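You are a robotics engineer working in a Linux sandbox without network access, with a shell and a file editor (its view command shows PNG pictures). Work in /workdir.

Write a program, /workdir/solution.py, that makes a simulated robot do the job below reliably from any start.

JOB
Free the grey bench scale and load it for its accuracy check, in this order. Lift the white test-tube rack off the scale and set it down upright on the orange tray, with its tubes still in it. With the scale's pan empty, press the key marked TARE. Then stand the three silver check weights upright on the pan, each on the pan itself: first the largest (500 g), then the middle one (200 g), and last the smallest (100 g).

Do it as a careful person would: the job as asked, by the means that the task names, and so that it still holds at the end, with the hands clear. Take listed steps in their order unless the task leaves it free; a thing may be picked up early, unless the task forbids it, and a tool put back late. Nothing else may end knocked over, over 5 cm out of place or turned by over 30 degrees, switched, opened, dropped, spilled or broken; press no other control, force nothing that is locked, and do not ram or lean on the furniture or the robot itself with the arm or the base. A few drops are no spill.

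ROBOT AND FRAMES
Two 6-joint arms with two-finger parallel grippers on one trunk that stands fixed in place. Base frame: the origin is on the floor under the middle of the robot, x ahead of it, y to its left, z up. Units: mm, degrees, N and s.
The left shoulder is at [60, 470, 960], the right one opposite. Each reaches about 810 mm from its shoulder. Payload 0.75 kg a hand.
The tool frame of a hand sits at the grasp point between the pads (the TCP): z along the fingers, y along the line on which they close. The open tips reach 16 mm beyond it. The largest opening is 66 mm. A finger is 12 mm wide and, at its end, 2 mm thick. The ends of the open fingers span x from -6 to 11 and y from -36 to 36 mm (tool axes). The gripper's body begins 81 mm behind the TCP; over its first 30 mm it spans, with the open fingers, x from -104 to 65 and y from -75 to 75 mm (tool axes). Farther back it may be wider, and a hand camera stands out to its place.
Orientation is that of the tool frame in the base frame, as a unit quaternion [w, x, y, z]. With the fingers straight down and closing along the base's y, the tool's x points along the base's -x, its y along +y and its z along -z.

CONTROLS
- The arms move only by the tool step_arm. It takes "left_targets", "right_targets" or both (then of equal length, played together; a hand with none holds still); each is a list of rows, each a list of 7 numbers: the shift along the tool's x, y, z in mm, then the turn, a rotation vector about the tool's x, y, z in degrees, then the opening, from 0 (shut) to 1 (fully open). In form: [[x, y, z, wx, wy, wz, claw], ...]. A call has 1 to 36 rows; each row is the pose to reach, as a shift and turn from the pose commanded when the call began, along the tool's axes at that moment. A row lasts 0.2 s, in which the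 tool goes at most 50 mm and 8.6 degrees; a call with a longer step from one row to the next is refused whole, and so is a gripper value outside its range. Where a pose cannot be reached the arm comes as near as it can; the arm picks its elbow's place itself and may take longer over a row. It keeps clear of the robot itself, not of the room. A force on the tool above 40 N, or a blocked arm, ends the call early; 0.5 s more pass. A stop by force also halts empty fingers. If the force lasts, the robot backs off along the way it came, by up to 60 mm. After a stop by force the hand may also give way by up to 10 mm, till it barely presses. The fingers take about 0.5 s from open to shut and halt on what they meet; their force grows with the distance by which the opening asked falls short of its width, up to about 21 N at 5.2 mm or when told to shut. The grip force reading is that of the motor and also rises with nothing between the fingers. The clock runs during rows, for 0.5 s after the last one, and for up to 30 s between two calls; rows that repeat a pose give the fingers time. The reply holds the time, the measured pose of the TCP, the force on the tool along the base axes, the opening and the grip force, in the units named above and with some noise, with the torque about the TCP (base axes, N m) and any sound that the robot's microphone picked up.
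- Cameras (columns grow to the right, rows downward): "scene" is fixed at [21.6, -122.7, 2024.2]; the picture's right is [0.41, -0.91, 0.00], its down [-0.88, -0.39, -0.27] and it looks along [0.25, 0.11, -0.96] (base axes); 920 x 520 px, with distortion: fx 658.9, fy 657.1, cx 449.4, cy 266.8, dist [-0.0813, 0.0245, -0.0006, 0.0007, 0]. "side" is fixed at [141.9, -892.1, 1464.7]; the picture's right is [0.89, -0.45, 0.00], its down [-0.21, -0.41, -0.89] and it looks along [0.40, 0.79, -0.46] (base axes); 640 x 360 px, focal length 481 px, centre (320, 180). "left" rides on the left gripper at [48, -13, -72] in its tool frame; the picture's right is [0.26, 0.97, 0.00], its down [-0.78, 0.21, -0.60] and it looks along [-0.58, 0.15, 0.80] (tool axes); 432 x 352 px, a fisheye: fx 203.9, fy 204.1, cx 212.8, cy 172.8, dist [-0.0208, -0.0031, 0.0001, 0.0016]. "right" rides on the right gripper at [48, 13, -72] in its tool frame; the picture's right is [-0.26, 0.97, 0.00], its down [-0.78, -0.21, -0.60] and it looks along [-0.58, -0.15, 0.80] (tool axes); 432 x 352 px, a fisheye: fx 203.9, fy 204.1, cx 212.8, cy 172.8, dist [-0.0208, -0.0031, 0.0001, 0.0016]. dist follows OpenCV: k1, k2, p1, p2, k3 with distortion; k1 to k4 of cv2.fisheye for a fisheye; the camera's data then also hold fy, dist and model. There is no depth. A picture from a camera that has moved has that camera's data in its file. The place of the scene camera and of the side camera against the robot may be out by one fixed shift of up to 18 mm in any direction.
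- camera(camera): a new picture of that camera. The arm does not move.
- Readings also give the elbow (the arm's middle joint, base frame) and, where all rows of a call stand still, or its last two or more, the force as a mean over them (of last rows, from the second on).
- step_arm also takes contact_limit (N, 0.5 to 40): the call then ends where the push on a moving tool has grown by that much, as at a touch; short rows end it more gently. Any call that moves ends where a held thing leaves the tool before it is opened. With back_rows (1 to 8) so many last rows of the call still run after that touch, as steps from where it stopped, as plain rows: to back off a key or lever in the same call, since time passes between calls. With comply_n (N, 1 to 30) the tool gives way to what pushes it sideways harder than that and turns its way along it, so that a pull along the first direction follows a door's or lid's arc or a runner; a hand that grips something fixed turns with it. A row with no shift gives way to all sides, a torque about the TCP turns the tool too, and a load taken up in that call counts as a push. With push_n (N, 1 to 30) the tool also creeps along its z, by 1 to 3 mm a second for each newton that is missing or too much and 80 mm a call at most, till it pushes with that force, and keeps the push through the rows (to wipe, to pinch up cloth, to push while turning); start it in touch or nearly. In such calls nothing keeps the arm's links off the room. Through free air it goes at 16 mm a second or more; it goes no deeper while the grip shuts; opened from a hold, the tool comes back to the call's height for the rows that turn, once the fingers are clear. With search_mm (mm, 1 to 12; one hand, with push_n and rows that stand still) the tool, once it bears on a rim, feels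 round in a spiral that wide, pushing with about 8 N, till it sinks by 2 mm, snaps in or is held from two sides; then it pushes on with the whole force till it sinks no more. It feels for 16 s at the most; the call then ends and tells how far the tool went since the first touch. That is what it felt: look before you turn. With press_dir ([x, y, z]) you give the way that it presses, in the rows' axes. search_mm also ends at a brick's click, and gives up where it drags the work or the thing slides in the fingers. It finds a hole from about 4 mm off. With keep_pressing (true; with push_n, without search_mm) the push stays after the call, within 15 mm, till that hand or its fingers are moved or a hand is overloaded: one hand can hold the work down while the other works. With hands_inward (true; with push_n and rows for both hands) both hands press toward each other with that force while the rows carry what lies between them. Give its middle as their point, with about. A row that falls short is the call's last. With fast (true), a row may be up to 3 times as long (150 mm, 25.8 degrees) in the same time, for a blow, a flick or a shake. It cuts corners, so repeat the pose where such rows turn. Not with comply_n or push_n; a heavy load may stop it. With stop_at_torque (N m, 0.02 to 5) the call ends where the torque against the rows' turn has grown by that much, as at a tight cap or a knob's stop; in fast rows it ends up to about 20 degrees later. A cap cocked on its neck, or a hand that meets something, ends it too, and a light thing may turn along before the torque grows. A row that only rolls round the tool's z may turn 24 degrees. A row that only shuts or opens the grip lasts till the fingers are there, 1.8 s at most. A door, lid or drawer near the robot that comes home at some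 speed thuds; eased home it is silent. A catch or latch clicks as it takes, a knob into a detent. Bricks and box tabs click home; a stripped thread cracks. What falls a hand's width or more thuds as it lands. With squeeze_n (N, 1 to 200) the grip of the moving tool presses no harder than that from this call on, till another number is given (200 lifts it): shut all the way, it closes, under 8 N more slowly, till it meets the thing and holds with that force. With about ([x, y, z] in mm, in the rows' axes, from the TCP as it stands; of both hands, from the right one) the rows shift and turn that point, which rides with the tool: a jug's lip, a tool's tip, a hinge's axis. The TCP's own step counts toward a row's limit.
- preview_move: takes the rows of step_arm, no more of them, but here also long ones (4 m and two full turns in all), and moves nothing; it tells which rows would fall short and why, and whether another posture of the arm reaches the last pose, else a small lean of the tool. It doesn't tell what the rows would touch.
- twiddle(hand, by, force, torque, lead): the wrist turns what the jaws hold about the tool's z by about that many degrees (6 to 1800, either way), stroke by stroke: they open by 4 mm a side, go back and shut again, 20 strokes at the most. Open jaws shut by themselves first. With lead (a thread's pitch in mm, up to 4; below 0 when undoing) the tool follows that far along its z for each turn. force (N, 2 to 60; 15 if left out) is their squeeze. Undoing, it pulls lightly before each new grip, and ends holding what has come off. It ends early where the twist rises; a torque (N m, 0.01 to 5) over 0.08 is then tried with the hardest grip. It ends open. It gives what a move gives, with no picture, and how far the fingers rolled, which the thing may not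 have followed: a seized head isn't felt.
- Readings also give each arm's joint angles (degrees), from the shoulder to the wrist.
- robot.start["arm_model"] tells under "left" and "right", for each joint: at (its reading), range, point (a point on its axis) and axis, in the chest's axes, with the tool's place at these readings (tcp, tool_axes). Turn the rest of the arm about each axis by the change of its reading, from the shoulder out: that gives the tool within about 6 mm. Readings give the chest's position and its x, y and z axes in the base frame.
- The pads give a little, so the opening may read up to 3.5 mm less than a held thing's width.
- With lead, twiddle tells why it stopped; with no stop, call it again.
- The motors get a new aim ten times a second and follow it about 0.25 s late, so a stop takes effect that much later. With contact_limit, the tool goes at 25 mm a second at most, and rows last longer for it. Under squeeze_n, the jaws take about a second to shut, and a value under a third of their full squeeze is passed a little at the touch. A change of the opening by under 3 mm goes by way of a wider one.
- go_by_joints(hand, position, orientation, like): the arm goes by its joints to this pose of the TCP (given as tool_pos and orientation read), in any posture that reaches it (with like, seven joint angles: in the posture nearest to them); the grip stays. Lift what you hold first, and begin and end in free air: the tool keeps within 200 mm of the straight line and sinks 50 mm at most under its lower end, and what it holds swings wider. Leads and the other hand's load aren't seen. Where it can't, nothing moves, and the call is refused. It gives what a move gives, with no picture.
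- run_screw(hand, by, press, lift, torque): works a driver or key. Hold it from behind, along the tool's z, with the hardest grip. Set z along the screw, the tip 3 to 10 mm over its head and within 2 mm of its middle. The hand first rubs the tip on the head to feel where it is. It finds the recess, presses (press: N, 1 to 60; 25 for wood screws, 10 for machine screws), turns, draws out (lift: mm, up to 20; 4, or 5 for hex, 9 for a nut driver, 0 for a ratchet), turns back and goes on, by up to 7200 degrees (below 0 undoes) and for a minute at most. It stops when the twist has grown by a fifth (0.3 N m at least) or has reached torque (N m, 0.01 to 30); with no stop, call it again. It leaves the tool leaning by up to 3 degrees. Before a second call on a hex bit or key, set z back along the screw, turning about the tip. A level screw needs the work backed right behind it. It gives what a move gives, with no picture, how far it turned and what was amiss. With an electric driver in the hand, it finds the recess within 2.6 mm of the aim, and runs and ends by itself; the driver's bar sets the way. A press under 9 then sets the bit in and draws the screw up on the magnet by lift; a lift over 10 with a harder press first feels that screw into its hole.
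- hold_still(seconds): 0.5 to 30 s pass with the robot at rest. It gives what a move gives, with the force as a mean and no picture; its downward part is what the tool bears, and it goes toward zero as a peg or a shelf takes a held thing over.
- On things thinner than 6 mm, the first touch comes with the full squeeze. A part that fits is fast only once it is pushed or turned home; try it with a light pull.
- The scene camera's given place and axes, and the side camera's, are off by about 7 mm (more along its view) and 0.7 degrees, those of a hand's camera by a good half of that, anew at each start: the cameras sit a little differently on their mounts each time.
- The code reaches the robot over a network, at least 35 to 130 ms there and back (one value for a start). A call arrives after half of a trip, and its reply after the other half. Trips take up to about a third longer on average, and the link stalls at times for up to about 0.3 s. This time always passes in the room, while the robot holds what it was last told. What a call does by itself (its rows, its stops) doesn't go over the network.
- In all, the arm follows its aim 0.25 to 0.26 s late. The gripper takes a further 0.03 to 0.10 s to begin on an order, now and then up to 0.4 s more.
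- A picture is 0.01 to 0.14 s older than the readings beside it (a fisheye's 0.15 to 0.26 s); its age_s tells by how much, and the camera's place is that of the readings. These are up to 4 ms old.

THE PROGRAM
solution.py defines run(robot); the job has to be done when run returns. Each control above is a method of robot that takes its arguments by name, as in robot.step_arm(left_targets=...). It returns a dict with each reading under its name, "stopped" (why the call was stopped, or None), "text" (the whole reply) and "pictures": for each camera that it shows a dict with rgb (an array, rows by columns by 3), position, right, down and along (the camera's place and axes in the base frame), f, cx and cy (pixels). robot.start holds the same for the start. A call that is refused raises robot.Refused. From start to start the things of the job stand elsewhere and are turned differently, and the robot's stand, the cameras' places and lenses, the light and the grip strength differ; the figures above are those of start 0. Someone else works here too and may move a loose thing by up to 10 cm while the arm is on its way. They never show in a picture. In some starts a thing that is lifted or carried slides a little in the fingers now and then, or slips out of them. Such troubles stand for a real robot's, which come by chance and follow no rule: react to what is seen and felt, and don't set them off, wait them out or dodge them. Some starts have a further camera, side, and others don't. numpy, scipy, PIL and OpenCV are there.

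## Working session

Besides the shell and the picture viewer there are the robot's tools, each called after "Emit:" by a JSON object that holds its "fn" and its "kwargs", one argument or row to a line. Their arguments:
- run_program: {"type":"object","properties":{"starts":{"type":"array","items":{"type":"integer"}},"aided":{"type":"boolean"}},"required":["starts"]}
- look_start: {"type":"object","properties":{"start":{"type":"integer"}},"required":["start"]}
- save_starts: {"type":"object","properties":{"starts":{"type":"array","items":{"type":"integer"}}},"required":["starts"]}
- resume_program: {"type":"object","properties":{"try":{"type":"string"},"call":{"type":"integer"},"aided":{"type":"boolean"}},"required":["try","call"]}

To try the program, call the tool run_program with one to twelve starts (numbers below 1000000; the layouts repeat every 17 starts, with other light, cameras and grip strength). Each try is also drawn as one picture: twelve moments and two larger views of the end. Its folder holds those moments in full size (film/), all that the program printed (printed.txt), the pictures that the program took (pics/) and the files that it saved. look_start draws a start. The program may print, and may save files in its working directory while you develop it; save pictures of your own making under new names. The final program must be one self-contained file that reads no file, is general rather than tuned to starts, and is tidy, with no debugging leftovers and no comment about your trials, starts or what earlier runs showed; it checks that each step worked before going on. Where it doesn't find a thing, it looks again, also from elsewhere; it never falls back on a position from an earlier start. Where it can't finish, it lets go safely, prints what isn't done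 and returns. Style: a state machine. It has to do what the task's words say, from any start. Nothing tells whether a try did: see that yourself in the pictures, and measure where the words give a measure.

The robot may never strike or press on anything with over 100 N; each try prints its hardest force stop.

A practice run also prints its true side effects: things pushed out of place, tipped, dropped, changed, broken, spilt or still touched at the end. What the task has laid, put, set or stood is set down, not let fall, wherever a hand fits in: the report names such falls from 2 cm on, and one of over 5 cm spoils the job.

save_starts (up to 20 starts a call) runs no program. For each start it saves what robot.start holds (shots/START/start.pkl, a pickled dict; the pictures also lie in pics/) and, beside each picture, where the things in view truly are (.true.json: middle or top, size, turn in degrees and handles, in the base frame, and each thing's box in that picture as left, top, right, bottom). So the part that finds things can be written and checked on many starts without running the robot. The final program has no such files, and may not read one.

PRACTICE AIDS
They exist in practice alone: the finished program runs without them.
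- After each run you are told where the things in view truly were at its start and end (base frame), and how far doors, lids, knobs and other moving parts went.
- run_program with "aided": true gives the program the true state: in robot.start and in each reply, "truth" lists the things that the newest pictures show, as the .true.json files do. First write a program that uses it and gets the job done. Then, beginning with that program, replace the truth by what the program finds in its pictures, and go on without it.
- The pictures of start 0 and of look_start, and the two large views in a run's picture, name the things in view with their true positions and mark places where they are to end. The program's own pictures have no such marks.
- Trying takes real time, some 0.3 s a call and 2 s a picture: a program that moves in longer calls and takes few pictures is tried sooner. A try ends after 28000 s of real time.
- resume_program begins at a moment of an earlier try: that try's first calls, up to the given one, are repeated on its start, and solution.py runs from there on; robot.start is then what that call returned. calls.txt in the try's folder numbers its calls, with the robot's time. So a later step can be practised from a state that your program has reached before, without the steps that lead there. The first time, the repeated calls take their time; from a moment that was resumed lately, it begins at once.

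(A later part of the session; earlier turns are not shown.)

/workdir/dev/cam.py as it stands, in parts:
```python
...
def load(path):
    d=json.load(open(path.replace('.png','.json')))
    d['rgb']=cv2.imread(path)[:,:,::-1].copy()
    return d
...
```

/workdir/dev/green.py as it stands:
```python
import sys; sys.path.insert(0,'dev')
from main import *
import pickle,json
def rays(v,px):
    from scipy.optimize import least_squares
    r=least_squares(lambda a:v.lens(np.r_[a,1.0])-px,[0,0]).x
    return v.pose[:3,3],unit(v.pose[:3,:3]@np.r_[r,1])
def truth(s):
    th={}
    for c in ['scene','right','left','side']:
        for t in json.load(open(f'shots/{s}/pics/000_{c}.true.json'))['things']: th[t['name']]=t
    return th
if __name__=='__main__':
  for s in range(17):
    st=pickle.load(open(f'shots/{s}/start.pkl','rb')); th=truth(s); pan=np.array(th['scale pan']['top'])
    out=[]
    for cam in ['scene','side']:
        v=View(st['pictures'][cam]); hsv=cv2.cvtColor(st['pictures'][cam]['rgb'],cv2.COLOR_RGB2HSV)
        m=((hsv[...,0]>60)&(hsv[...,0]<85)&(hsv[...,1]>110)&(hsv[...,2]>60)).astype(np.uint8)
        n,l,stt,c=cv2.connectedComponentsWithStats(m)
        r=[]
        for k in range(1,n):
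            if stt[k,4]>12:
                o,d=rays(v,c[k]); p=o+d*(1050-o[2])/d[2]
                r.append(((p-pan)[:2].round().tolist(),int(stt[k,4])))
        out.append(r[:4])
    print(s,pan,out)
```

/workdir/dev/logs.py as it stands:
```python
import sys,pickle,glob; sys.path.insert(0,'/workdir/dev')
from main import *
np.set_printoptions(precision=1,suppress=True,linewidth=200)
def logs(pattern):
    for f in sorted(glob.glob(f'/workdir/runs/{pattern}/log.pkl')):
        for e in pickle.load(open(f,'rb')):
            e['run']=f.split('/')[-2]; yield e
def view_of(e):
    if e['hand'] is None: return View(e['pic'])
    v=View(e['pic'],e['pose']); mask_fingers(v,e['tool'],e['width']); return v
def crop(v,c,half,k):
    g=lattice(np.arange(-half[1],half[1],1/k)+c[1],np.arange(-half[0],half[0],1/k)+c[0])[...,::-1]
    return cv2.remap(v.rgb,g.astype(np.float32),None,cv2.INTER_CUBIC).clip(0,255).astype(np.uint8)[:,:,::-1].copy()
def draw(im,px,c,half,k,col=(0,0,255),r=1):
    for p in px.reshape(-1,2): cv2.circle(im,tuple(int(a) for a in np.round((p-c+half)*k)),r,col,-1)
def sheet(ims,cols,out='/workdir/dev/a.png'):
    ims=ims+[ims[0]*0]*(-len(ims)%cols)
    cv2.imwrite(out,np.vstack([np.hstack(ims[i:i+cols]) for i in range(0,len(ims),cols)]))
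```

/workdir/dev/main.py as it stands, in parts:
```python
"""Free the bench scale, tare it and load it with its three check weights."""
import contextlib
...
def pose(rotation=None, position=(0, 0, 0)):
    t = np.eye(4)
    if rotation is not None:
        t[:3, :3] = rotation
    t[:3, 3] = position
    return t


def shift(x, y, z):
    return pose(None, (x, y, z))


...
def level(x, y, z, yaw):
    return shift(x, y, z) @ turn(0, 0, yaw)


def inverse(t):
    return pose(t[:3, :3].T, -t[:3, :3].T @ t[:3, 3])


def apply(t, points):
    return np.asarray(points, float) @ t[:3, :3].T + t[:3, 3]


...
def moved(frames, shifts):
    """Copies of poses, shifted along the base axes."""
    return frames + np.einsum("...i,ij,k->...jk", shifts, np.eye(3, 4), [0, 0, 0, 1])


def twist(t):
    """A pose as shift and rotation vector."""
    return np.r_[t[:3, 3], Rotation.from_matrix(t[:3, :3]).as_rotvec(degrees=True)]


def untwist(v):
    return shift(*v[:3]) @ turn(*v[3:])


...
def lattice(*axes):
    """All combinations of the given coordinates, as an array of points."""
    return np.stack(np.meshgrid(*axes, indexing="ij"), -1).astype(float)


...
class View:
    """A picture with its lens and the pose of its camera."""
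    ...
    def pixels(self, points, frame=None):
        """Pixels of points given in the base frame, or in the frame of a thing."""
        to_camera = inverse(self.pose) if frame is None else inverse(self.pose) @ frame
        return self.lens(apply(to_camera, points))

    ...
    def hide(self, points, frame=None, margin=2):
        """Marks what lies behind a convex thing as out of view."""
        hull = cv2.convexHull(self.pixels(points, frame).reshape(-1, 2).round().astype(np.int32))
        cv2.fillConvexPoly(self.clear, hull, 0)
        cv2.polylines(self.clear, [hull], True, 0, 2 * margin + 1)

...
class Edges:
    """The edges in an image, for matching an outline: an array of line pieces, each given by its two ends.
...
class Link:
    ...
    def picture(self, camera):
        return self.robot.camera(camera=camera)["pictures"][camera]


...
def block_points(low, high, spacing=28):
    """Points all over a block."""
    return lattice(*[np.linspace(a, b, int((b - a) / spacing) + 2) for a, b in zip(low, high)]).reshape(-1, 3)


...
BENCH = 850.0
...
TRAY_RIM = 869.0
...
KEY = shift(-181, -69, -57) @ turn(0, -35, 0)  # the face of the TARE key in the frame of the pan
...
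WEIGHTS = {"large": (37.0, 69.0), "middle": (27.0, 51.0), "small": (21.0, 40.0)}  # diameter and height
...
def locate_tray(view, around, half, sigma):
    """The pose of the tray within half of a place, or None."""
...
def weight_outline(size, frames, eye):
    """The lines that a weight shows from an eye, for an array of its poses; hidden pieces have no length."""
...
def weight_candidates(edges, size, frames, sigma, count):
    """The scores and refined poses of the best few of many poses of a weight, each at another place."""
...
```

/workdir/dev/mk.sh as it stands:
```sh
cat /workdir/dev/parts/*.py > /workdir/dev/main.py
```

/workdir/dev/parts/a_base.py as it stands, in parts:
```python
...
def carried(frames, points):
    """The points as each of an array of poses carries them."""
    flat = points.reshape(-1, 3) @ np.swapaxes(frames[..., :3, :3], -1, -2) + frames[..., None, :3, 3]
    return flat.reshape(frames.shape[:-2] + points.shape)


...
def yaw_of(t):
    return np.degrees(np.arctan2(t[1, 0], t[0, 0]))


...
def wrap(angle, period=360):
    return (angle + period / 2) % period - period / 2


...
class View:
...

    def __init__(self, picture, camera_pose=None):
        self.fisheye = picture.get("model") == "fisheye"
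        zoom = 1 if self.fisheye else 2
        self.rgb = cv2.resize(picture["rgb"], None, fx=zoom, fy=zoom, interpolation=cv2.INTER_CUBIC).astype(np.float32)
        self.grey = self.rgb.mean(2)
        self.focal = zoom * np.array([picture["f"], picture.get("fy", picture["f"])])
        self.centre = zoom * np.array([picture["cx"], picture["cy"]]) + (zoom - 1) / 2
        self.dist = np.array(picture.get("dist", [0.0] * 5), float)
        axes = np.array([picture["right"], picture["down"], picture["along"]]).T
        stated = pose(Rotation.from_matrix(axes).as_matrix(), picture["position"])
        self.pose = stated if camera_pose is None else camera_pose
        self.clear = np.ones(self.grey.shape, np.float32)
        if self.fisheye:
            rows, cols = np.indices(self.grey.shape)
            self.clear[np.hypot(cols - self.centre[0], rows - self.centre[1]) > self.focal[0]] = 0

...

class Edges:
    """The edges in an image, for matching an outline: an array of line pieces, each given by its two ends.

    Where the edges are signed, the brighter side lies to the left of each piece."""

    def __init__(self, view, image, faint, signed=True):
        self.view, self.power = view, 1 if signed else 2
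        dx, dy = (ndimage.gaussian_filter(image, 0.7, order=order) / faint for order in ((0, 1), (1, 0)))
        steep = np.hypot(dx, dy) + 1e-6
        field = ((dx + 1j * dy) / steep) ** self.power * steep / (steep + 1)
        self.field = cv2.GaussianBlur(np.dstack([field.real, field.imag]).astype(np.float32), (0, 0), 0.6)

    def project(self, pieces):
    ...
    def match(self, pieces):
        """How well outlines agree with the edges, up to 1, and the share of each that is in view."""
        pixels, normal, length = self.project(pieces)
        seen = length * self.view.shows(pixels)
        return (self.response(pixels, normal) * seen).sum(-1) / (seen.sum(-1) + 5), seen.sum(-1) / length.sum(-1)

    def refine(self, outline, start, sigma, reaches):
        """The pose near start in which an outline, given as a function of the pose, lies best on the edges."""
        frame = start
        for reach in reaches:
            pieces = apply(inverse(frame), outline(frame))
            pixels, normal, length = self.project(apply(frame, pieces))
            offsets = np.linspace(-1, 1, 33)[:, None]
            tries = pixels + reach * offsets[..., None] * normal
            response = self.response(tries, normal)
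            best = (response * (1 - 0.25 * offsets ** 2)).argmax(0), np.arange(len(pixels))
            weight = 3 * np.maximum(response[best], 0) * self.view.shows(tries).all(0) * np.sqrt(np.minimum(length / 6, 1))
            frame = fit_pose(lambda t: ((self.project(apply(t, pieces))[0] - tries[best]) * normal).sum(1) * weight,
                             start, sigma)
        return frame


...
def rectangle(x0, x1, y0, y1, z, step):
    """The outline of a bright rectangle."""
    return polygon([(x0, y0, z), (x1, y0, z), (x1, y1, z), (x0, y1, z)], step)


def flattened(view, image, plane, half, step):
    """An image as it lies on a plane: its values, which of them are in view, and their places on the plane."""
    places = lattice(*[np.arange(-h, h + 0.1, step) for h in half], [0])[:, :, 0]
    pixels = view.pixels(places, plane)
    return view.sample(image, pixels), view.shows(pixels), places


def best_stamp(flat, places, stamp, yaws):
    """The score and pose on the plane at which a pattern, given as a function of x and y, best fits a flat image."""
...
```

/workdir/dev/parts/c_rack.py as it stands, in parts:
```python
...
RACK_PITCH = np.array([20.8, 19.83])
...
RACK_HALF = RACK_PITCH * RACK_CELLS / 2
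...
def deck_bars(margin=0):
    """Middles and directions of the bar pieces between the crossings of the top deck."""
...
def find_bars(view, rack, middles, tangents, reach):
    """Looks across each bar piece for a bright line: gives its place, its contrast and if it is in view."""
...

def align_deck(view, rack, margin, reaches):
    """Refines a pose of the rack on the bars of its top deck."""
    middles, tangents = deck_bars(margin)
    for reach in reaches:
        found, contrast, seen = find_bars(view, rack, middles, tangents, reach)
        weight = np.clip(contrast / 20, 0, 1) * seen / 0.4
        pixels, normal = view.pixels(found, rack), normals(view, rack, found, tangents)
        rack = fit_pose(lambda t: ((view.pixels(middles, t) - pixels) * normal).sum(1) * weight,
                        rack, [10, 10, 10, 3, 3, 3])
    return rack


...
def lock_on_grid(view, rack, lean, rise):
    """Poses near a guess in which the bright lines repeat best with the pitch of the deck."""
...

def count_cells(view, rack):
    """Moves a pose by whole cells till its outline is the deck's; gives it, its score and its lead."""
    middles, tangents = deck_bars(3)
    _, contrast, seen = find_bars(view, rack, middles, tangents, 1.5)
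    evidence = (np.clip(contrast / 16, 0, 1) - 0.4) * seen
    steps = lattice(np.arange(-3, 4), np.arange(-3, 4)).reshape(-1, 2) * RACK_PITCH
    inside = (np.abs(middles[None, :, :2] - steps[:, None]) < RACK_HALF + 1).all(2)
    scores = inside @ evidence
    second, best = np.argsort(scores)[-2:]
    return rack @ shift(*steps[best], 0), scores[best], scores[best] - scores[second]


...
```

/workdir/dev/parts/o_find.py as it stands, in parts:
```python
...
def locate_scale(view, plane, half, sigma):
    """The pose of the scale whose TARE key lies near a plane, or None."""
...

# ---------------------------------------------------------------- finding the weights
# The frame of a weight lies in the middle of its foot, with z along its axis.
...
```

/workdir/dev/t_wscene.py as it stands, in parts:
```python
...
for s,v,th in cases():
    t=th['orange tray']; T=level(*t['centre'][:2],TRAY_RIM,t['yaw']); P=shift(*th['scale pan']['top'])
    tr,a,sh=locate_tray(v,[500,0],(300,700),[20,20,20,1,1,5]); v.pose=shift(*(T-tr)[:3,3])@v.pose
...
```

```bash
cd /workdir/dev; cat > t_wscene2.py <<'E'
from logs import *
from green import truth
import time,os
os.chdir('/workdir')
ims=[]
for s in (1,2,3,6,10,15,22,30,32):
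    st=pickle.load(open(f'shots/{s}/start.pkl','rb')); th=truth(s); v=View(st['pictures']['scene'])
    t=th['orange tray']; T=level(*t['centre'][:2],TRAY_RIM,t['yaw']); P=shift(*th['scale pan']['top'])
    tr,a,sh=locate_tray(v,[500,0],(300,700),[20,20,20,1,1,5]); v.pose=shift(*(T-tr)[:3,3])@v.pose
    front=P[0,3]-(262 if P[0,3]==511 else 182)
    g=lattice(np.arange(front,front+392,3),np.arange(-600,600,3)+P[1,3],[BENCH]).reshape(-1,3)
    g=g[~((np.abs(g[:,0]-P[0,3]+39)<165)&(np.abs(g[:,1]-P[1,3])<150))]
    v.hide(block_points((-200,-147,-111),(122,147,-14)),P,0)
    E=Edges(v,np.sqrt(v.grey),0.1,False)
    def add(size,W,sc):
        c=v.pixels(apply(W,[0,0,WEIGHTS[size][1]/2])); im=crop(v,c,(36,36),2.5); o=weight_outline(size,W,v.pose[:3,3]); draw(im,v.pixels(o),c,np.array((36,36)),2.5,r=0); cv2.putText(im,'%d %s %.2f'%(s,size[0],sc),(5,14),0,.5,(0,255,255),1); ims.append(im)
    for size in WEIGHTS:
        W=shift(*th[size+' check weight']['centre'][:2],BENCH)
        sc,W=weight_candidates(E,size,moved(W,lattice(np.arange(-10,11),np.arange(-10,11),[0]).reshape(-1,3)),[2,2,.1,.1,.1,.01],1)[0]; add(size,W,sc)
    for size in ('middle','small'):
        c=[f for f in weight_candidates(E,size,moved(np.eye(4),g),[2,2,.1,.1,.1,.01],6) if min(np.linalg.norm(f[1][:2,3]-th[z+' check weight']['centre'][:2]) for z in WEIGHTS)>20]
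        sc,W=max(c,key=lambda f:f[0]); add(size,W,sc)
sheet(ims,10)
E
python3 t_wscene2.py
```

```text
(no output)
```

View /workdir/dev/a.png

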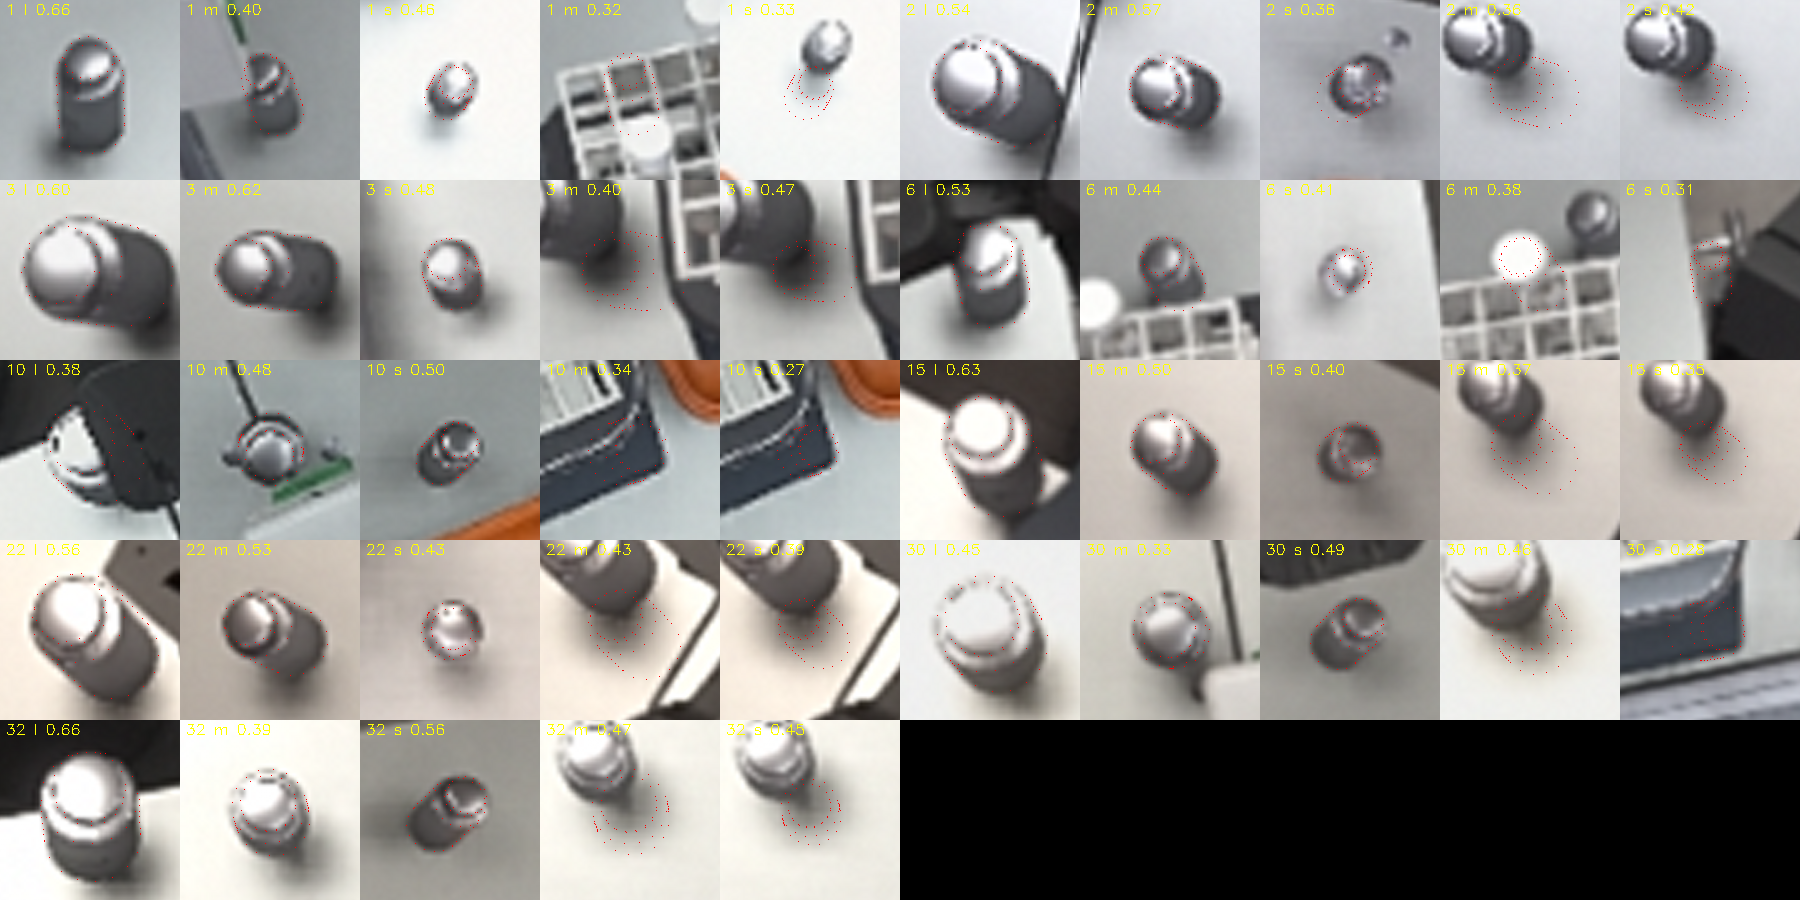

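```bash
cd /workdir; python3 - <<'E'
p='dev/parts/a_base.py'; s=open(p).read()
s=s.replace('''        field = ((dx + 1j * dy) / steep) ** self.power * steep / (steep + 1)
        self.field = cv2.GaussianBlur(np.dstack([field.real, field.imag]).astype(np.float32), (0, 0), 0.6)
''','''        sharp = np.maximum(steep - PAR['k'] * cv2.GaussianBlur(steep, (0, 0), PAR['s']), 0)  # soft shadows drop out
        field = ((dx + 1j * dy) / steep) ** self.power * sharp / (sharp + 1)
        self.field = cv2.GaussianBlur(np.dstack([field.real, field.imag]).astype(np.float32), (0, 0), PAR['b'])
''').replace("class Edges:","PAR = dict(k=0.9, s=2.5, b=0.6)\n\n\nclass Edges:")
open(p,'w').write(s)
E
sh dev/mk.sh; cd dev; cat > t_wscene3.py <<'E'
from logs import *
from green import truth
import time,os
os.chdir('/workdir')
C=[]
for s in range(34):
    st=pickle.load(open(f'shots/{s}/start.pkl','rb')); th=truth(s); v=View(st['pictures']['scene'])
    if 'scale pan' not in th: continue
    t=th['orange tray']; T=level(*t['centre'][:2],TRAY_RIM,t['yaw']); P=shift(*th['scale pan']['top'])
    tr,a,sh=locate_tray(v,[500,0],(300,700),[20,20,20,1,1,5]); v.pose=shift(*(T-tr)[:3,3])@v.pose
    front=P[0,3]-(262 if P[0,3]==511 else 182)
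    g=lattice(np.arange(front,front+392,3),np.arange(-500,500,3)+P[1,3],[BENCH]).reshape(-1,3)
    g=g[~((np.abs(g[:,0]-P[0,3]+39)<172)&(np.abs(g[:,1]-P[1,3])<158))]
    v.hide(block_points((-200,-147,-111),(122,147,-14)),P,0); v.hide(block_points((-34,-125,0),(94,125,75)),P,0)
    C.append((s,v,th,g))
for par in eval(sys.argv[1]):
    PAR.update(par); out=[]
    for s,v,th,g in C:
        E=Edges(v,np.sqrt(v.grey),par['f'],False); row=[]
        cs={z:np.array(th[z+' check weight']['centre'][:2]) for z in WEIGHTS}
        far=g[np.min([np.linalg.norm(g[:,:2]-c,axis=1)-WEIGHTS[z][0]/2 for z,c in cs.items()],0)>14]
        for size in WEIGHTS:
            row.append([max([f[0] for f in weight_candidates(E,size,moved(shift(*cs[z],BENCH),lattice(*[np.arange(-12,13,3)]*2,[0]).reshape(-1,3)),[2,2,.1,.1,.1,.01],1)],default=0) for z in WEIGHTS]
                 +[max(f[0] for f in weight_candidates(E,size,moved(np.eye(4),far),[2,2,.1,.1,.1,.01],2))])
        out.append(row)
    o=np.array(out)*100; d=np.stack([o[:,i,i] for i in range(3)],1); m=d-o[:,:,3]
    perm=np.min([d.sum(1)-o[:,[0,1,2],list(p)].sum(1) for p in itertools.permutations(range(3)) if p!=(0,1,2)],0)
    print(par,'true',d.mean(0),'false',o[:,:,3].mean(0),o[:,:,3].max(0),'worst margins',np.sort(m,0)[:3].T.round().tolist(),'perm',np.sort(perm)[:3],flush=True)
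E
python3 t_wscene3.py "[dict(k=.9,s=2.5,b=.6,f=.1),dict(k=.9,s=2.5,b=.6,f=.04),dict(k=1,s=1.5,b=.8,f=.04)]" > /tmp/a.txt & python3 t_wscene3.py "[dict(k=.9,s=4,b=.6,f=.1),dict(k=0,s=2.5,b=.6,f=.3),dict(k=.9,s=2.5,b=1,f=.1)]" > /tmp/b.txt; wait; cat /tmp/a.txt /tmp/b.txt
```

```text
{'k': 0.9, 's': 2.5, 'b': 0.6, 'f': 0.1} true [40.  42.2 34.3] false [15.6 16.2 15.9] [21.8 22.6 22. ] worst margins [[3.0, 7.0, 8.0], [8.0, 12.0, 13.0], [4.0, 4.0, 9.0]] perm [2.7 8.9 9. ]
{'k': 0.9, 's': 2.5, 'b': 0.6, 'f': 0.04} true [47.5 47.5 38.9] false [19.9 20.3 20.4] [26.8 29.3 28. ] worst margins [[7.0, 9.0, 9.0], [9.0, 10.0, 13.0], [3.0, 4.0, 6.0]] perm [ 2.1 11.7 12.8]
{'k': 1, 's': 1.5, 'b': 0.8, 'f': 0.04} true [39.7 40.  33. ] false [15.  15.  15.2] [21.  21.3 21.3] worst margins [[8.0, 9.0, 11.0], [10.0, 12.0, 14.0], [4.0, 5.0, 5.0]] perm [ 4.5  9.2 10.5]
{'k': 0.9, 's': 4, 'b': 0.6, 'f': 0.1} true [41.1 43.6 35.8] false [16.9 17.1 17.4] [28.5 24.8 27.2] worst margins [[-0.0, 2.0, 7.0], [3.0, 11.0, 14.0], [1.0, 4.0, 9.0]] perm [5.  5.6 7.6]
{'k': 0, 's': 2.5, 'b': 0.6, 'f': 0.3} true [47.  44.9 36.9] false [21.7 23.1 23.4] [29.9 32.  30.9] worst margins [[11.0, 14.0, 14.0], [5.0, 7.0, 11.0], [5.0, 5.0, 6.0]] perm [2.5 7.2 7.6]
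{'k': 0.9, 's': 2.5, 'b': 1, 'f': 0.1} true [37.2 37.5 30.6] false [14.5 14.5 14.6] [24.5 20.3 19.7] worst margins [[2.0, 7.0, 9.0], [10.0, 11.0, 11.0], [5.0, 7.0, 8.0]] perm [8.3 8.7 9.7]
```

```bash
cd /workdir; python3 - <<'E'
p='dev/parts/a_base.py'; s=open(p).read()
s=s.replace("PAR = dict(k=0.9, s=2.5, b=0.6)\n\n\n","").replace("PAR['k']","0.9").replace("PAR['s']","2.5").replace("PAR['b']","0.7")
s=s.replace('''    def __init__(self, picture, camera_pose=None):
        self.fisheye = picture.get("model") == "fisheye"
        zoom = 1 if self.fisheye else 2
''','''    def __init__(self, picture, camera_pose=None, zoom=1):
        self.fisheye = picture.get("model") == "fisheye"
''')
open(p,'w').write(s)
p='dev/logs.py'; s=open(p).read()
s=s.replace("return View(e['pic'])","return View(e['pic'],zoom=2)")
open(p,'w').write(s)

p='dev/parts/c_rack.py'; s=open(p).read()
s=s.replace("def align_deck(view, rack, margin, reaches):","def align_deck(view, start, sigma, reaches):").replace("    middles, tangents = deck_bars(margin)\n    for reach","    rack, (middles, tangents) = start, deck_bars()\n    for reach")
s=s.replace('''.sum(1) * weight,
                        rack, [10, 10, 10, 3, 3, 3])''','''.sum(1) * weight, start, sigma)''')
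a=s.index("def count_cells")
s=s[:a]+'''def count_cells(view, rack, reach):
    """Moves a pose by whole cells till its outline is the deck's; gives its score, the pose and its lead."""
    middles, tangents = deck_bars(reach + 1)
    _, contrast, seen = find_bars(view, rack, middles, tangents, 1.5)
    evidence = (np.clip(contrast / 16, 0, 1) - 0.4) * seen
    steps = lattice(*[np.arange(-reach, reach + 1)] * 2).reshape(-1, 2) * RACK_PITCH
    scores = (np.abs(middles[None, :, :2] - steps[:, None]) < RACK_HALF + 1).all(2) @ evidence
    second, best = np.argsort(scores)[-2:]
    return scores[best], rack @ shift(*steps[best], 0), scores[best] - scores[second]


def deck_evidence(view, rack):
    """The share of the deck's bars in view that show where a pose has them, and how many are in view."""
    _, contrast, seen = find_bars(view, rack, *deck_bars(), 1.2)
    return (np.clip(contrast / 12, 0, 1) * seen).sum() / (seen.sum() + 2), seen.sum()


def locate_rack(view, guess, lean, rise):
    """The pose of the rack in a hand's picture, some degrees and cells off a guess, or None."""
    loose = [10, 10, 10, 3, 3, 3]
    found = [count_cells(view, align_deck(view, rack, loose, [4, 2.5]), 5) for rack in lock_on_grid(view, guess, lean, rise)]
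    score, rack, lead = max(found, key=lambda f: f[0])
    return align_deck(view, rack, loose, [3, 2]), score, lead


def track_rack(view, guess):
    """The pose of the rack in a hand's picture, where it is known to a few mm, or None."""
    rack = align_deck(view, guess, [3, 3, 3, 1, 1, 1], [5, 3, 2])
    return rack


def rack_stamp(x, y):
    on_bar = np.maximum(np.cos(2 * np.pi * x / RACK_PITCH[0]), np.cos(2 * np.pi * y / RACK_PITCH[1])) > 0.8
    outside = np.maximum(x - RACK_HALF[0], y - RACK_HALF[1])
    return np.select([outside < 2, outside < 24], [on_bar - 0.4, -0.1 * on_bar])


def sight_rack(view, places, half):
    """The pose of a level rack, seen from afar, within half of one of some places for its deck, or None."""
    lines = np.clip(cv2.morphologyEx(view.grey, cv2.MORPH_TOPHAT, np.ones((7, 7))), 0, 40)
    found = []
    for place in places:
        flat, seen, points = flattened(view, lines, shift(*place), half, 2.5)
        score, spot = best_stamp(flat * seen, points, rack_stamp, np.arange(0, 180, 2))
        found.append((score, shift(*place) @ spot))
    score, rack = max(found, key=lambda f: f[0])
    firm = [5, 5, 0.1, 0.01, 0.01, 2]
    s2, rack, lead = count_cells(view, align_deck(view, rack, firm, [3, 2]), 2)
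    return align_deck(view, rack, firm, [2]), score, s2, lead
'''
open(p,'w').write(s)
p='dev/parts/o_find.py'; s=open(p).read()
s=s.replace('''# ---------------------------------------------------------------- finding the weights''','''def locate_front(view, pan):
    """The x of the bench's front edge, where it is brighter than the floor, or None."""
    line = rectangle(0, 1, -600, 600, 0, 15)[-80:]
    frames = np.array([level(x, pan[1, 3], BENCH, yaw) for x in pan[0, 3] + np.arange(-320, -120) for yaw in np.linspace(-1.5, 1.5, 13)])
    agreement, share = Edges(view, np.sqrt(view.grey), 0.4).match(carried(frames, line))
    return frames[agreement.argmax()][0, 3], agreement.max()


# ---------------------------------------------------------------- finding the weights''')
open(p,'w').write(s)
E
sh dev/mk.sh; cd dev; cat > t_scene.py <<'E'
from logs import *
from green import truth
import time,os
os.chdir('/workdir')
def cases():
    if sys.argv[1]=='shots':
        for s in range(int(sys.argv[2]),int(sys.argv[3])):
            st=pickle.load(open(f'shots/{s}/start.pkl','rb')); th=truth(s)
            if 'scale pan' in th: yield s,View(st['pictures']['scene'],zoom=2),th
    else:
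        for e in logs('011*'):
            if e['tag'] in('scene0','scene1'): yield e['run'][4:]+e['tag'],view_of(e),e['truth']
for s,v,th in cases():
    t=th['orange tray']; T=level(*t['centre'][:2],TRAY_RIM,t['yaw']); P=shift(*th['scale pan']['top'])
    tr,a,sh=locate_tray(v,[500,0],(300,700),[20,20,20,1,1,5]); v.pose=shift(*(T-tr)[:3,3])@v.pose
    front=P[0,3]-(262 if P[0,3]==511 else 182); t0=time.time()
    R,sc,s2,lead=sight_rack(v,[(500,0,1031),(500,0,922)],(300,650)); t=th['test-tube rack']; t1=time.time()
    a2,s_,pan=locate_scale(v,shift(450,0,904),(300,600),[10,10,10,1,1,3])
    v.hide(block_points((-200,-147,-111),(122,147,-14)),P,0)
    f,ag=locate_front(v,P)
    print(s,'rack',R[:3,3]-[*t['centre'][:2],t['foot_top_z'][1]],'%.1f %.1f %.0f %.1f ev %.2f'%(wrap(yaw_of(R)-t['yaw'],180),sc,s2,lead,deck_evidence(view_of(dict(hand=None,pic=None)) if 0 else v,R)[0]),'%.1fs'%(t1-t0),'| front %.0f %.2f'%(f-front,ag),'| pan',(pan@KEY-P@KEY)[:3,3],'%.2f'%a2)
E
python3 t_scene.py shots 0 17 > /tmp/a.txt & python3 t_scene.py logs > /tmp/b.txt; wait; cat /tmp/a.txt /tmp/b.txt
```

```text
0 rack [ 3.2  1.8 -1.1] 0.3 4.4 56 4.2 ev 0.83 2.1s | front 6 0.51 | pan [ 4.2  0.8 -3.1] 0.42
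1 rack [-3.2  0.6 -1.1] -0.5 6.9 62 8.8 ev 0.56 2.0s | front 1 0.53 | pan [-4.4 -0.4 -7. ] 0.41
2 rack [ 1.6  2.1 -1.3] -0.0 8.1 88 11.3 ev 0.00 2.3s | front 3 0.52 | pan [147.9  15.8  -9.4] 0.17
3 rack [ 2.8  1.3 -1.1] 0.6 5.4 68 6.3 ev 0.00 2.4s | front 8 0.43 | pan [ 4.6 -1.5 -4.2] 0.39
4 rack [ 2.5  1.7 -1.1] 0.3 5.3 61 1.4 ev 0.00 2.0s | front 6 0.50 | pan [ 3.1 -0.1 -4.8] 0.39
5 rack [ 6.4  3.  -1. ] 0.8 5.0 67 10.1 ev 0.00 2.2s | front 9 0.58 | pan [ 6.2 -2.4 -1.7] 0.40
6 rack [ 2.5  0.6 -1. ] 0.3 8.2 85 10.5 ev 0.00 2.3s | front 5 0.46 | pan [ 3.  -1.6 -1. ] 0.46
7 rack [ 5.6  1.9 -1.7] 0.7 6.8 87 12.0 ev 0.00 2.4s | front 10 0.57 | pan [ 6.4 -0.1 -5.6] 0.42
8 rack [-2.6  1.4 -1. ] -0.7 5.2 71 8.0 ev 0.83 2.2s | front 0 0.56 | pan [-3.9  3.4 -0.8] 0.54
9 rack [17.4  1.1 -1.1] -0.3 4.7 59 0.7 ev 0.09 2.5s | front 3 0.57 | pan [-2.8  0.4 -6.8] 0.40
10 rack [ 3.4  4.5 -1. ] 0.5 7.5 82 9.8 ev 0.00 2.1s | front 6 0.50 | pan [3.6 0.2 1.8] 0.47
11 rack [ 2.5  3.7 -1. ] 0.2 7.8 83 11.3 ev 0.00 3.0s | front 5 0.49 | pan [1.8 0.7 1.4] 0.45
12 rack [-1.6  0.8 -3.6] -0.0 4.2 75 0.4 ev 0.00 2.6s | front 4 0.57 | pan [ -2.    0.4 -10.3] 0.44
13 rack [ 1.   1.2 -1.3] -0.2 8.1 73 9.7 ev 0.00 2.7s | front 1 0.59 | pan [ 0.   1.5 -0.6] 0.47
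14 rack [-2.4  1.5 -1. ] -0.7 6.0 59 5.2 ev 0.00 2.9s | front 0 0.55 | pan [-4.4  3.   4.9] 0.49
15 rack [ 5.2  1.3 -1.1] 0.6 8.3 84 10.1 ev 0.00 2.4s | front 7 0.49 | pan [ 4.  -1.8 -0.6] 0.41
16 rack [-0.   0.9 -1. ] -0.0 8.0 72 5.9 ev 0.00 2.4s | front 4 0.50 | pan [1.  0.1 0.1] 0.41
start0scene0 rack [ 3.2  1.9 -1.2] 0.3 5.7 81 6.7 ev 0.84 2.2s | front 6 0.63 | pan [ 4.1  0.8 -3.2] 0.53
start0scene1 rack [ 1.   0.7 -2.1] -0.2 5.5 86 12.6 ev 0.88 2.6s | front 6 0.62 | pan [ 4.3  0.9 -3.6] 0.52
start1scene0 rack [-3.2  0.5 -1.1] -0.5 7.1 68 11.6 ev 0.67 2.2s | front 1 0.55 | pan [-4.5 -0.3 -7. ] 0.41
start1scene1 rack [ 0.2  0.3 -2.1] -0.6 9.6 83 10.3 ev 0.85 2.3s | front 1 0.54 | pan [-4.5 -0.3 -6. ] 0.41
start10scene0 rack [ 3.4  4.5 -1.1] 0.5 7.3 84 9.4 ev 0.00 2.1s | front 6 0.53 | pan [3.5 0.3 1.4] 0.48
start10scene1 rack [ 150.  -284.7  107. ] 0.7 1.5 -28 0.5 ev 0.18 2.2s | front 6 0.54 | pan [3.5 0.2 1.9] 0.48
start13scene0 rack [ 1.   1.2 -1.3] -0.2 8.1 74 9.7 ev 0.00 2.3s | front 1 0.63 | pan [ 0.   1.5 -0.7] 0.47
start13scene1 rack [ 0.6  1.  -2. ] -0.4 7.1 85 12.1 ev 0.89 2.5s | front 1 0.63 | pan [ 0.   1.5 -0.4] 0.47
start4scene0 rack [ 2.5  1.8 -1.1] 0.3 5.1 59 0.1 ev 0.00 2.1s | front 7 0.51 | pan [ 3. -0. -5.] 0.40
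start4scene1 rack [-0.2  0.8 -2. ] 0.5 7.5 83 8.0 ev 0.90 2.2s | front 6 0.51 | pan [ 3.1 -0.2 -4.1] 0.40
start9scene0 rack [17.4  1.2 -1.1] -0.3 4.8 59 1.8 ev 0.09 2.3s | front 3 0.58 | pan [-3.   0.6 -6.5] 0.40
start9scene1 rack [-1.  -0.1 -2.5] -0.4 8.0 88 9.9 ev 0.94 2.4s | front 3 0.58 | pan [-3.   0.4 -5.7] 0.40
```

```bash
cd /workdir/dev; python3 - <<'E'
from logs import *
ims=[]
for run,tag in (('011_start10','scene1'),('011_start10','scene_small'),('011_start9','scene_small'),('011_start0','scene_small'),('011_start4','scene_small'),('011_start4','scene_over')):
    e=[e for e in logs(run) if e['tag']==tag][0]; v=view_of(e); t=e['truth']
    c=v.pixels((np.array(t['orange tray']['centre'])+t['scale pan']['top'])/2)
    ims.append(crop(v,c,(480,280),0.62))
sheet(ims,3)
E
```

```text
(no output)
```

View /workdir/dev/a.png

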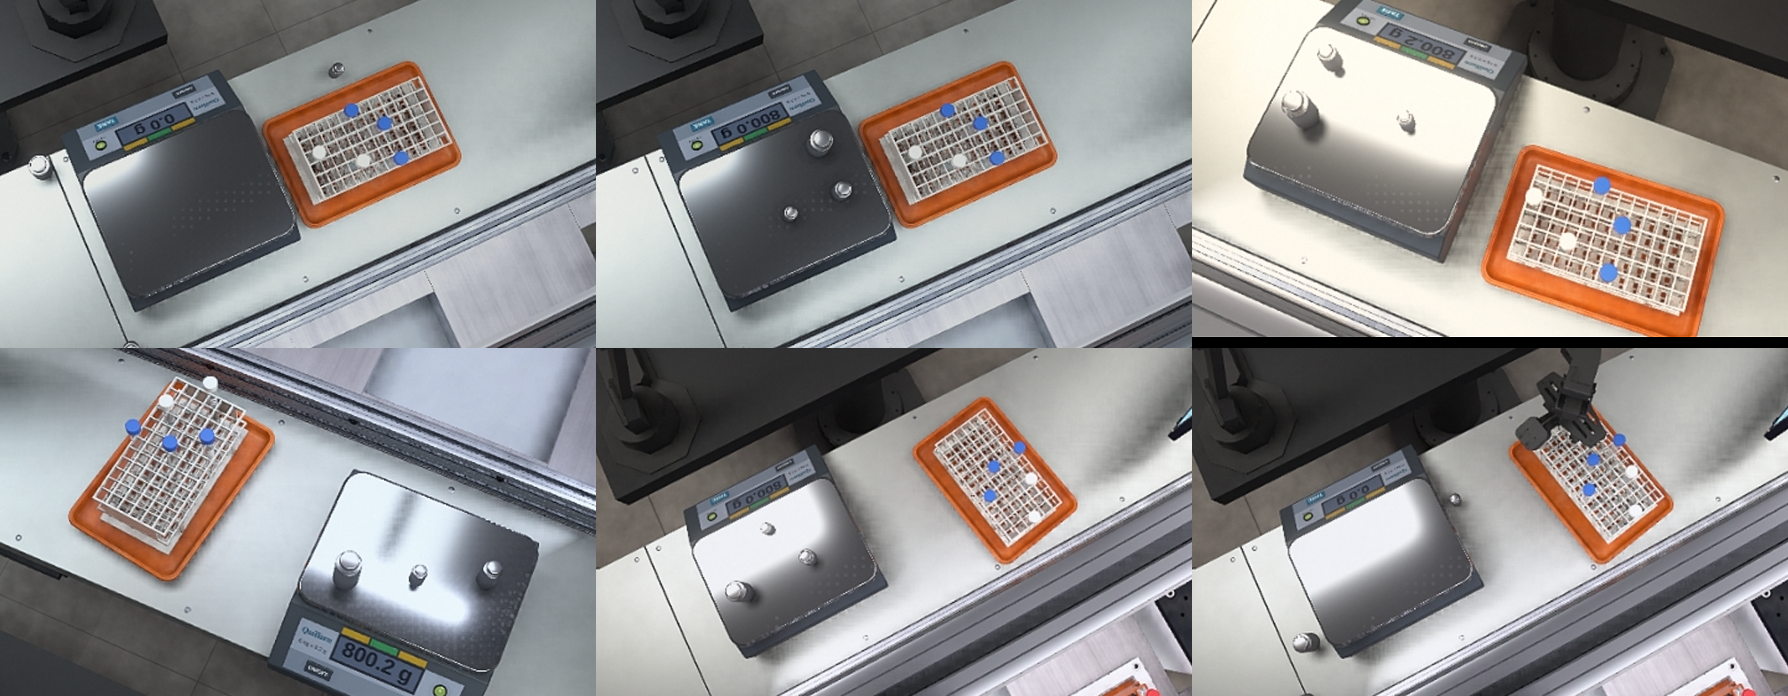

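```bash
cd /workdir; python3 - <<'E'
import sys; sys.path.insert(0,'dev')
from logs import *
from green import truth
for s in range(17):
    th=truth(s); P=np.array(th['scale pan']['top'])
    print(s,P[:2],'tray',th['orange tray']['centre'][:2],th['orange tray']['yaw'],[ (np.array(th[z+' check weight']['centre'])-P)[:2].tolist() for z in WEIGHTS])
E
```

```text
0 [ 480. -158.] tray [508.0, 254.0] -99.0 [[51.0, -266.0], [131.0, -279.0], [-151.0, 233.0]]
1 [ 430. -165.] tray [458.0, 274.0] -172.0 [[-69.0, -315.0], [192.0, -260.0], [-114.0, 233.0]]
2 [ 430. -214.] tray [484.0, 168.0] 94.0 [[-32.0, -335.0], [25.0, -267.0], [-136.0, 289.0]]
3 [ 430. -317.] tray [411.0, 121.0] 133.0 [[43.0, -215.0], [42.0, -348.0], [-107.0, 184.0]]
4 [ 480. -320.] tray [514.0, 121.0] -80.0 [[65.0, -208.0], [164.0, -259.0], [-54.0, 177.0]]
5 [ 380. -233.] tray [365.0, 227.0] -148.0 [[-90.0, -291.0], [82.0, -341.0], [-8.0, 217.0]]
6 [ 480. -140.] tray [500.0, 190.0] 0.0 [[-139.0, -222.0], [20.0, -199.0], [-133.0, 262.0]]
7 [ 480. -252.] tray [560.0, 193.0] 166.0 [[60.0, -276.0], [171.0, -260.0], [-160.0, 327.0]]
8 [ 480. -140.] tray [496.0, 223.0] -12.0 [[12.0, -341.0], [98.0, -216.0], [-145.0, 327.0]]
9 [ 530. -169.] tray [548.0, 179.0] -177.0 [[66.0, -255.0], [56.0, -339.0], [-119.0, 278.0]]
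10 [480. 501.] tray [500.0, 831.0] 0.0 [[-159.0, -200.0], [183.0, -179.0], [-116.0, 344.0]]
11 [ 480. -135.] tray [552.0, 245.0] -164.0 [[-158.0, -268.0], [154.0, -302.0], [-145.0, 247.0]]
12 [ 380. -185.] tray [400.0, 145.0] 0.0 [[61.0, -276.0], [152.0, -300.0], [-125.0, 246.0]]
13 [511. 180.] tray [533.0, 545.0] 0.0 [[-99.0, -290.0], [77.0, -232.0], [-181.0, 256.0]]
14 [ 480. -161.] tray [500.0, 169.0] 0.0 [[-84.0, -314.0], [-25.0, -312.0], [-116.0, 363.0]]
15 [480. 188.] tray [528.0, 528.0] -173.0 [[-164.0, -190.0], [40.0, -249.0], [-133.0, 313.0]]
16 [ 430. -103.] tray [515.0, 253.0] 174.0 [[46.0, -266.0], [132.0, -322.0], [-142.0, 243.0]]
```

```bash
cd /workdir/dev; cat > t_hand.py <<'E'
from logs import *
import time
for run in sorted({e['run'] for e in logs('011*')}):
    prev=None
    for e in logs(run):
        if e['tag'] not in('rack','held','overtray','rackset'): continue
        v=view_of(e); t=e['truth']['test-tube rack']; Rt=level(*np.add(t['centre'],[0,0,34]),wrap(t['yaw'],180))
        up=(e['tool']-Rt)[2,3]
        if up>30:
            R,sc,lead=locate_rack(v,Rt@untwist([8,-30,4,1,2,-3]),4.5,12); how='wide %3.0f %4.1f'%(sc,lead)
        else:
            g=Rt@prev if e['tag']=='rack' or 1 else 0
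            R=track_rack(v,g@untwist([1.5,-1.5,1,.5,.5,.5])); how='track        '
        ev,n=deck_evidence(v,R); d=inverse(Rt)@R; prev=d if up>30 else prev
        s=''
        if e['tag'] in('overtray','rackset'):
            v.hide(block_points((-63,-122,-70),(63,122,0)),R,2); tt=e['truth']['orange tray']; T=level(*tt['centre'][:2],TRAY_RIM,tt['yaw'])
            tr,a,sh=locate_tray(v,T[:3,3],(110,110),[10,10,2,.7,.7,5]); s='tray %s %.1f  %.2f %.2f'%((inverse(T)@tr)[:3,3],wrap(yaw_of(tr)-yaw_of(T),180),a,sh)
            s+=' rel %s'%((inverse(T)@tr)[:2,3]-(inverse(T)[:3,:3]@(R-Rt)[:3,3])[:2])
        print(run[4:],e['tag'][:4],e['hand'][0],'%3.0f'%up,how,twist(d),'ev %.2f %d'%(ev,n),s)
E
python3 t_hand.py | awk '{print}' | grep -E "start(1|4|10) " | cut -c1-190
```

```text
start1 rack r 108 wide  48  5.9 [-6.8  0.6 -1.6 -1.8 -0.6  5.7] ev 0.81 115 
start1 rack r  72 wide  35  4.0 [-0.3  0.   0.3 -0.1  0.   0.4] ev 0.80 85 
start1 rack r  40 wide  28  1.5 [-0.8  0.2  0.4 -0.2 -0.1  0.3] ev 0.85 62 
start1 rack r  23 track         [-0.9  0.1  1.6  0.5 -0.8  0.3] ev 0.90 50 
start1 rack r  14 track         [-1.3  0.   1.3 -0.1 -0.9  0.5] ev 0.88 48 
start1 held r   4 track         [-2.2  0.6  1.2  0.3 -0.9  0.8] ev 0.86 40 
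start1 held r   5 track         [-0.6  2.3  1.  -0.2  0.2 -0.1] ev 0.86 41 
start1 rack l 109 wide  44  5.0 [ -5.4 -10.5   4.2  -3.2   1.9  -0.3] ev 0.95 77 
start1 rack l  70 wide  41  4.0 [-2.5  2.7  1.  -0.3  0.3  0.1] ev 0.96 70 
start1 rack l  43 wide  33  3.9 [-2.7  3.   1.1 -0.5 -0.1 -0. ] ev 0.96 55 
start1 rack l  22 track         [-3.2  3.3 -0.   0.2  0.1  0.1] ev 0.92 45 
start1 rack l  14 track         [-3.2  3.6  1.1 -0.5 -0.1  0.2] ev 0.93 44 
start1 held l  -1 track         [-8.3  3.4 19.  -6.2  3.7 -0.7] ev 0.42 24 
start1 over l  17 track         [ 1.4  4.5  1.9  2.4  5.7 -0. ] ev 0.90 37 tray [-50.4 -68.6  -0. ] 87.9  0.05 0.18 rel [-49.1 -64.1]
start1 over l  11 track         [2.2 2.  2.6 1.1 1.5 4.7] ev 0.45 31 tray [-50.2 -58.2   0.1] -89.3  0.50 0.20 rel [-48.  -56.2]
start1 rack l 107 wide  57  5.2 [-0.8  6.3  1.8 -0.1 -0.8  0.1] ev 0.93 106 tray [-1.3 -5.7  1. ] 0.8  0.66 0.22 rel [-2.1  0.6]
start10 rack l 111 wide  49  6.7 [ 3.5 -1.3  3.6  0.6 -2.   0.6] ev 0.74 121 
start10 rack l  71 wide  52  4.6 [-0.9 -0.  -0.7  0.3 -0.7  0.1] ev 0.80 123 
start10 rack l  40 wide  37  3.6 [-0.7 -0.   0.7  0.  -0.1  0.1] ev 0.74 100 
start10 rack l  22 track         [-0.4  0.1  0.4  0.1 -0.3  0.1] ev 0.70 85 
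start10 rack l  11 track         [-0.9  0.2  0.6  0.1  0.   0. ] ev 0.75 73 
start10 held l   7 track         [-0.8  0.1 -0.   0.1 -0.1 -0.1] ev 0.69 69 
start10 over l  12 track         [-0.9 -4.8  4.  -0.4  1.1  0. ] ev 0.50 66 tray [20.2 -4.8 -0.3] -16.0  0.02 0.28 rel [21.1 -0.1]
start10 over l   9 track         [-0.9 -4.6  3.4  0.8  0.1  0.2] ev 0.57 66 tray [-1.2  5.8  0. ] 0.3  0.65 0.20 rel [-0.3 10.4]
start10 rack l  91 wide  54  4.6 [ 0.   4.6  2.1  0.4 -0.7  0.3] ev 0.76 136 tray [-0.1  5.9  1.1] 0.2  0.66 0.49 rel [-0.2  1.2]
start4 rack r 109 wide  55  5.2 [-11.    5.6   2.3   2.8   4.5   1.8] ev 0.85 115 
start4 rack r  73 wide  38  3.8 [ 0.9 -0.   1.7  0.1  0.9  0.4] ev 0.82 89 
start4 rack r  42 wide  30  3.5 [ 0.4  0.1  0.7 -0.2 -0.2  0. ] ev 0.85 62 
start4 rack r  22 track         [ 0.6 -0.1  1.2  0.3  0.1 -0. ] ev 0.85 53 
start4 rack r  10 track         [ 0.  -0.4  1.2 -0.3 -0.1  0.2] ev 0.87 47 
start4 held r   4 track         [-0.  -0.4  1.2 -0.2  0.   0.3] ev 0.88 40 
start4 held r   5 track         [ 1.4  0.8  2.2 -0.3 -0.3 -0. ] ev 0.87 40 
start4 rack l 107 wide  61  2.3 [ 5.4 -1.7 -4.   0.9 -3.   0.7] ev 0.80 135 
start4 rack l  71 wide  52  4.1 [ 1.   1.5  0.3  0.6 -1.2  0. ] ev 0.78 123 
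start4 rack l  44 wide  47  3.7 [ 1.5  0.1  2.9  0.4 -1.   0.4] ev 0.84 100 
start4 rack l  24 track         [ 1.6  0.1  2.5  0.5 -0.8  0.4] ev 0.88 89 
start4 rack l  15 track         [ 1.8  0.   2.6  0.5 -0.7  0.4] ev 0.93 78 
start4 held l   8 track         [ 0.7  1.3  2.5 -0.9 -1.   0.5] ev 0.94 67 
start4 over l   8 track         [-1.2  1.   1.8  0.2 -0.3  0.3] ev 0.97 68 tray [-1.1  0.3  0.6] 0.9  0.68 0.44 rel [ 0.2 -0.7]
start4 over l   9 track         [-1.   1.   1.8  0.   0.1  0.6] ev 0.96 69 tray [-1.8 -0.1 -0.1] 0.9  0.68 0.34 rel [-0.9 -1.1]
start4 rack l  88 wide  63  5.0 [-1.2 -0.1  3.5 -0.9  0.4  0.8] ev 0.88 126 tray [-1.1 -0.7  2.9] 0.9  0.67 0.56 rel [ 0.2 -0.6]
```

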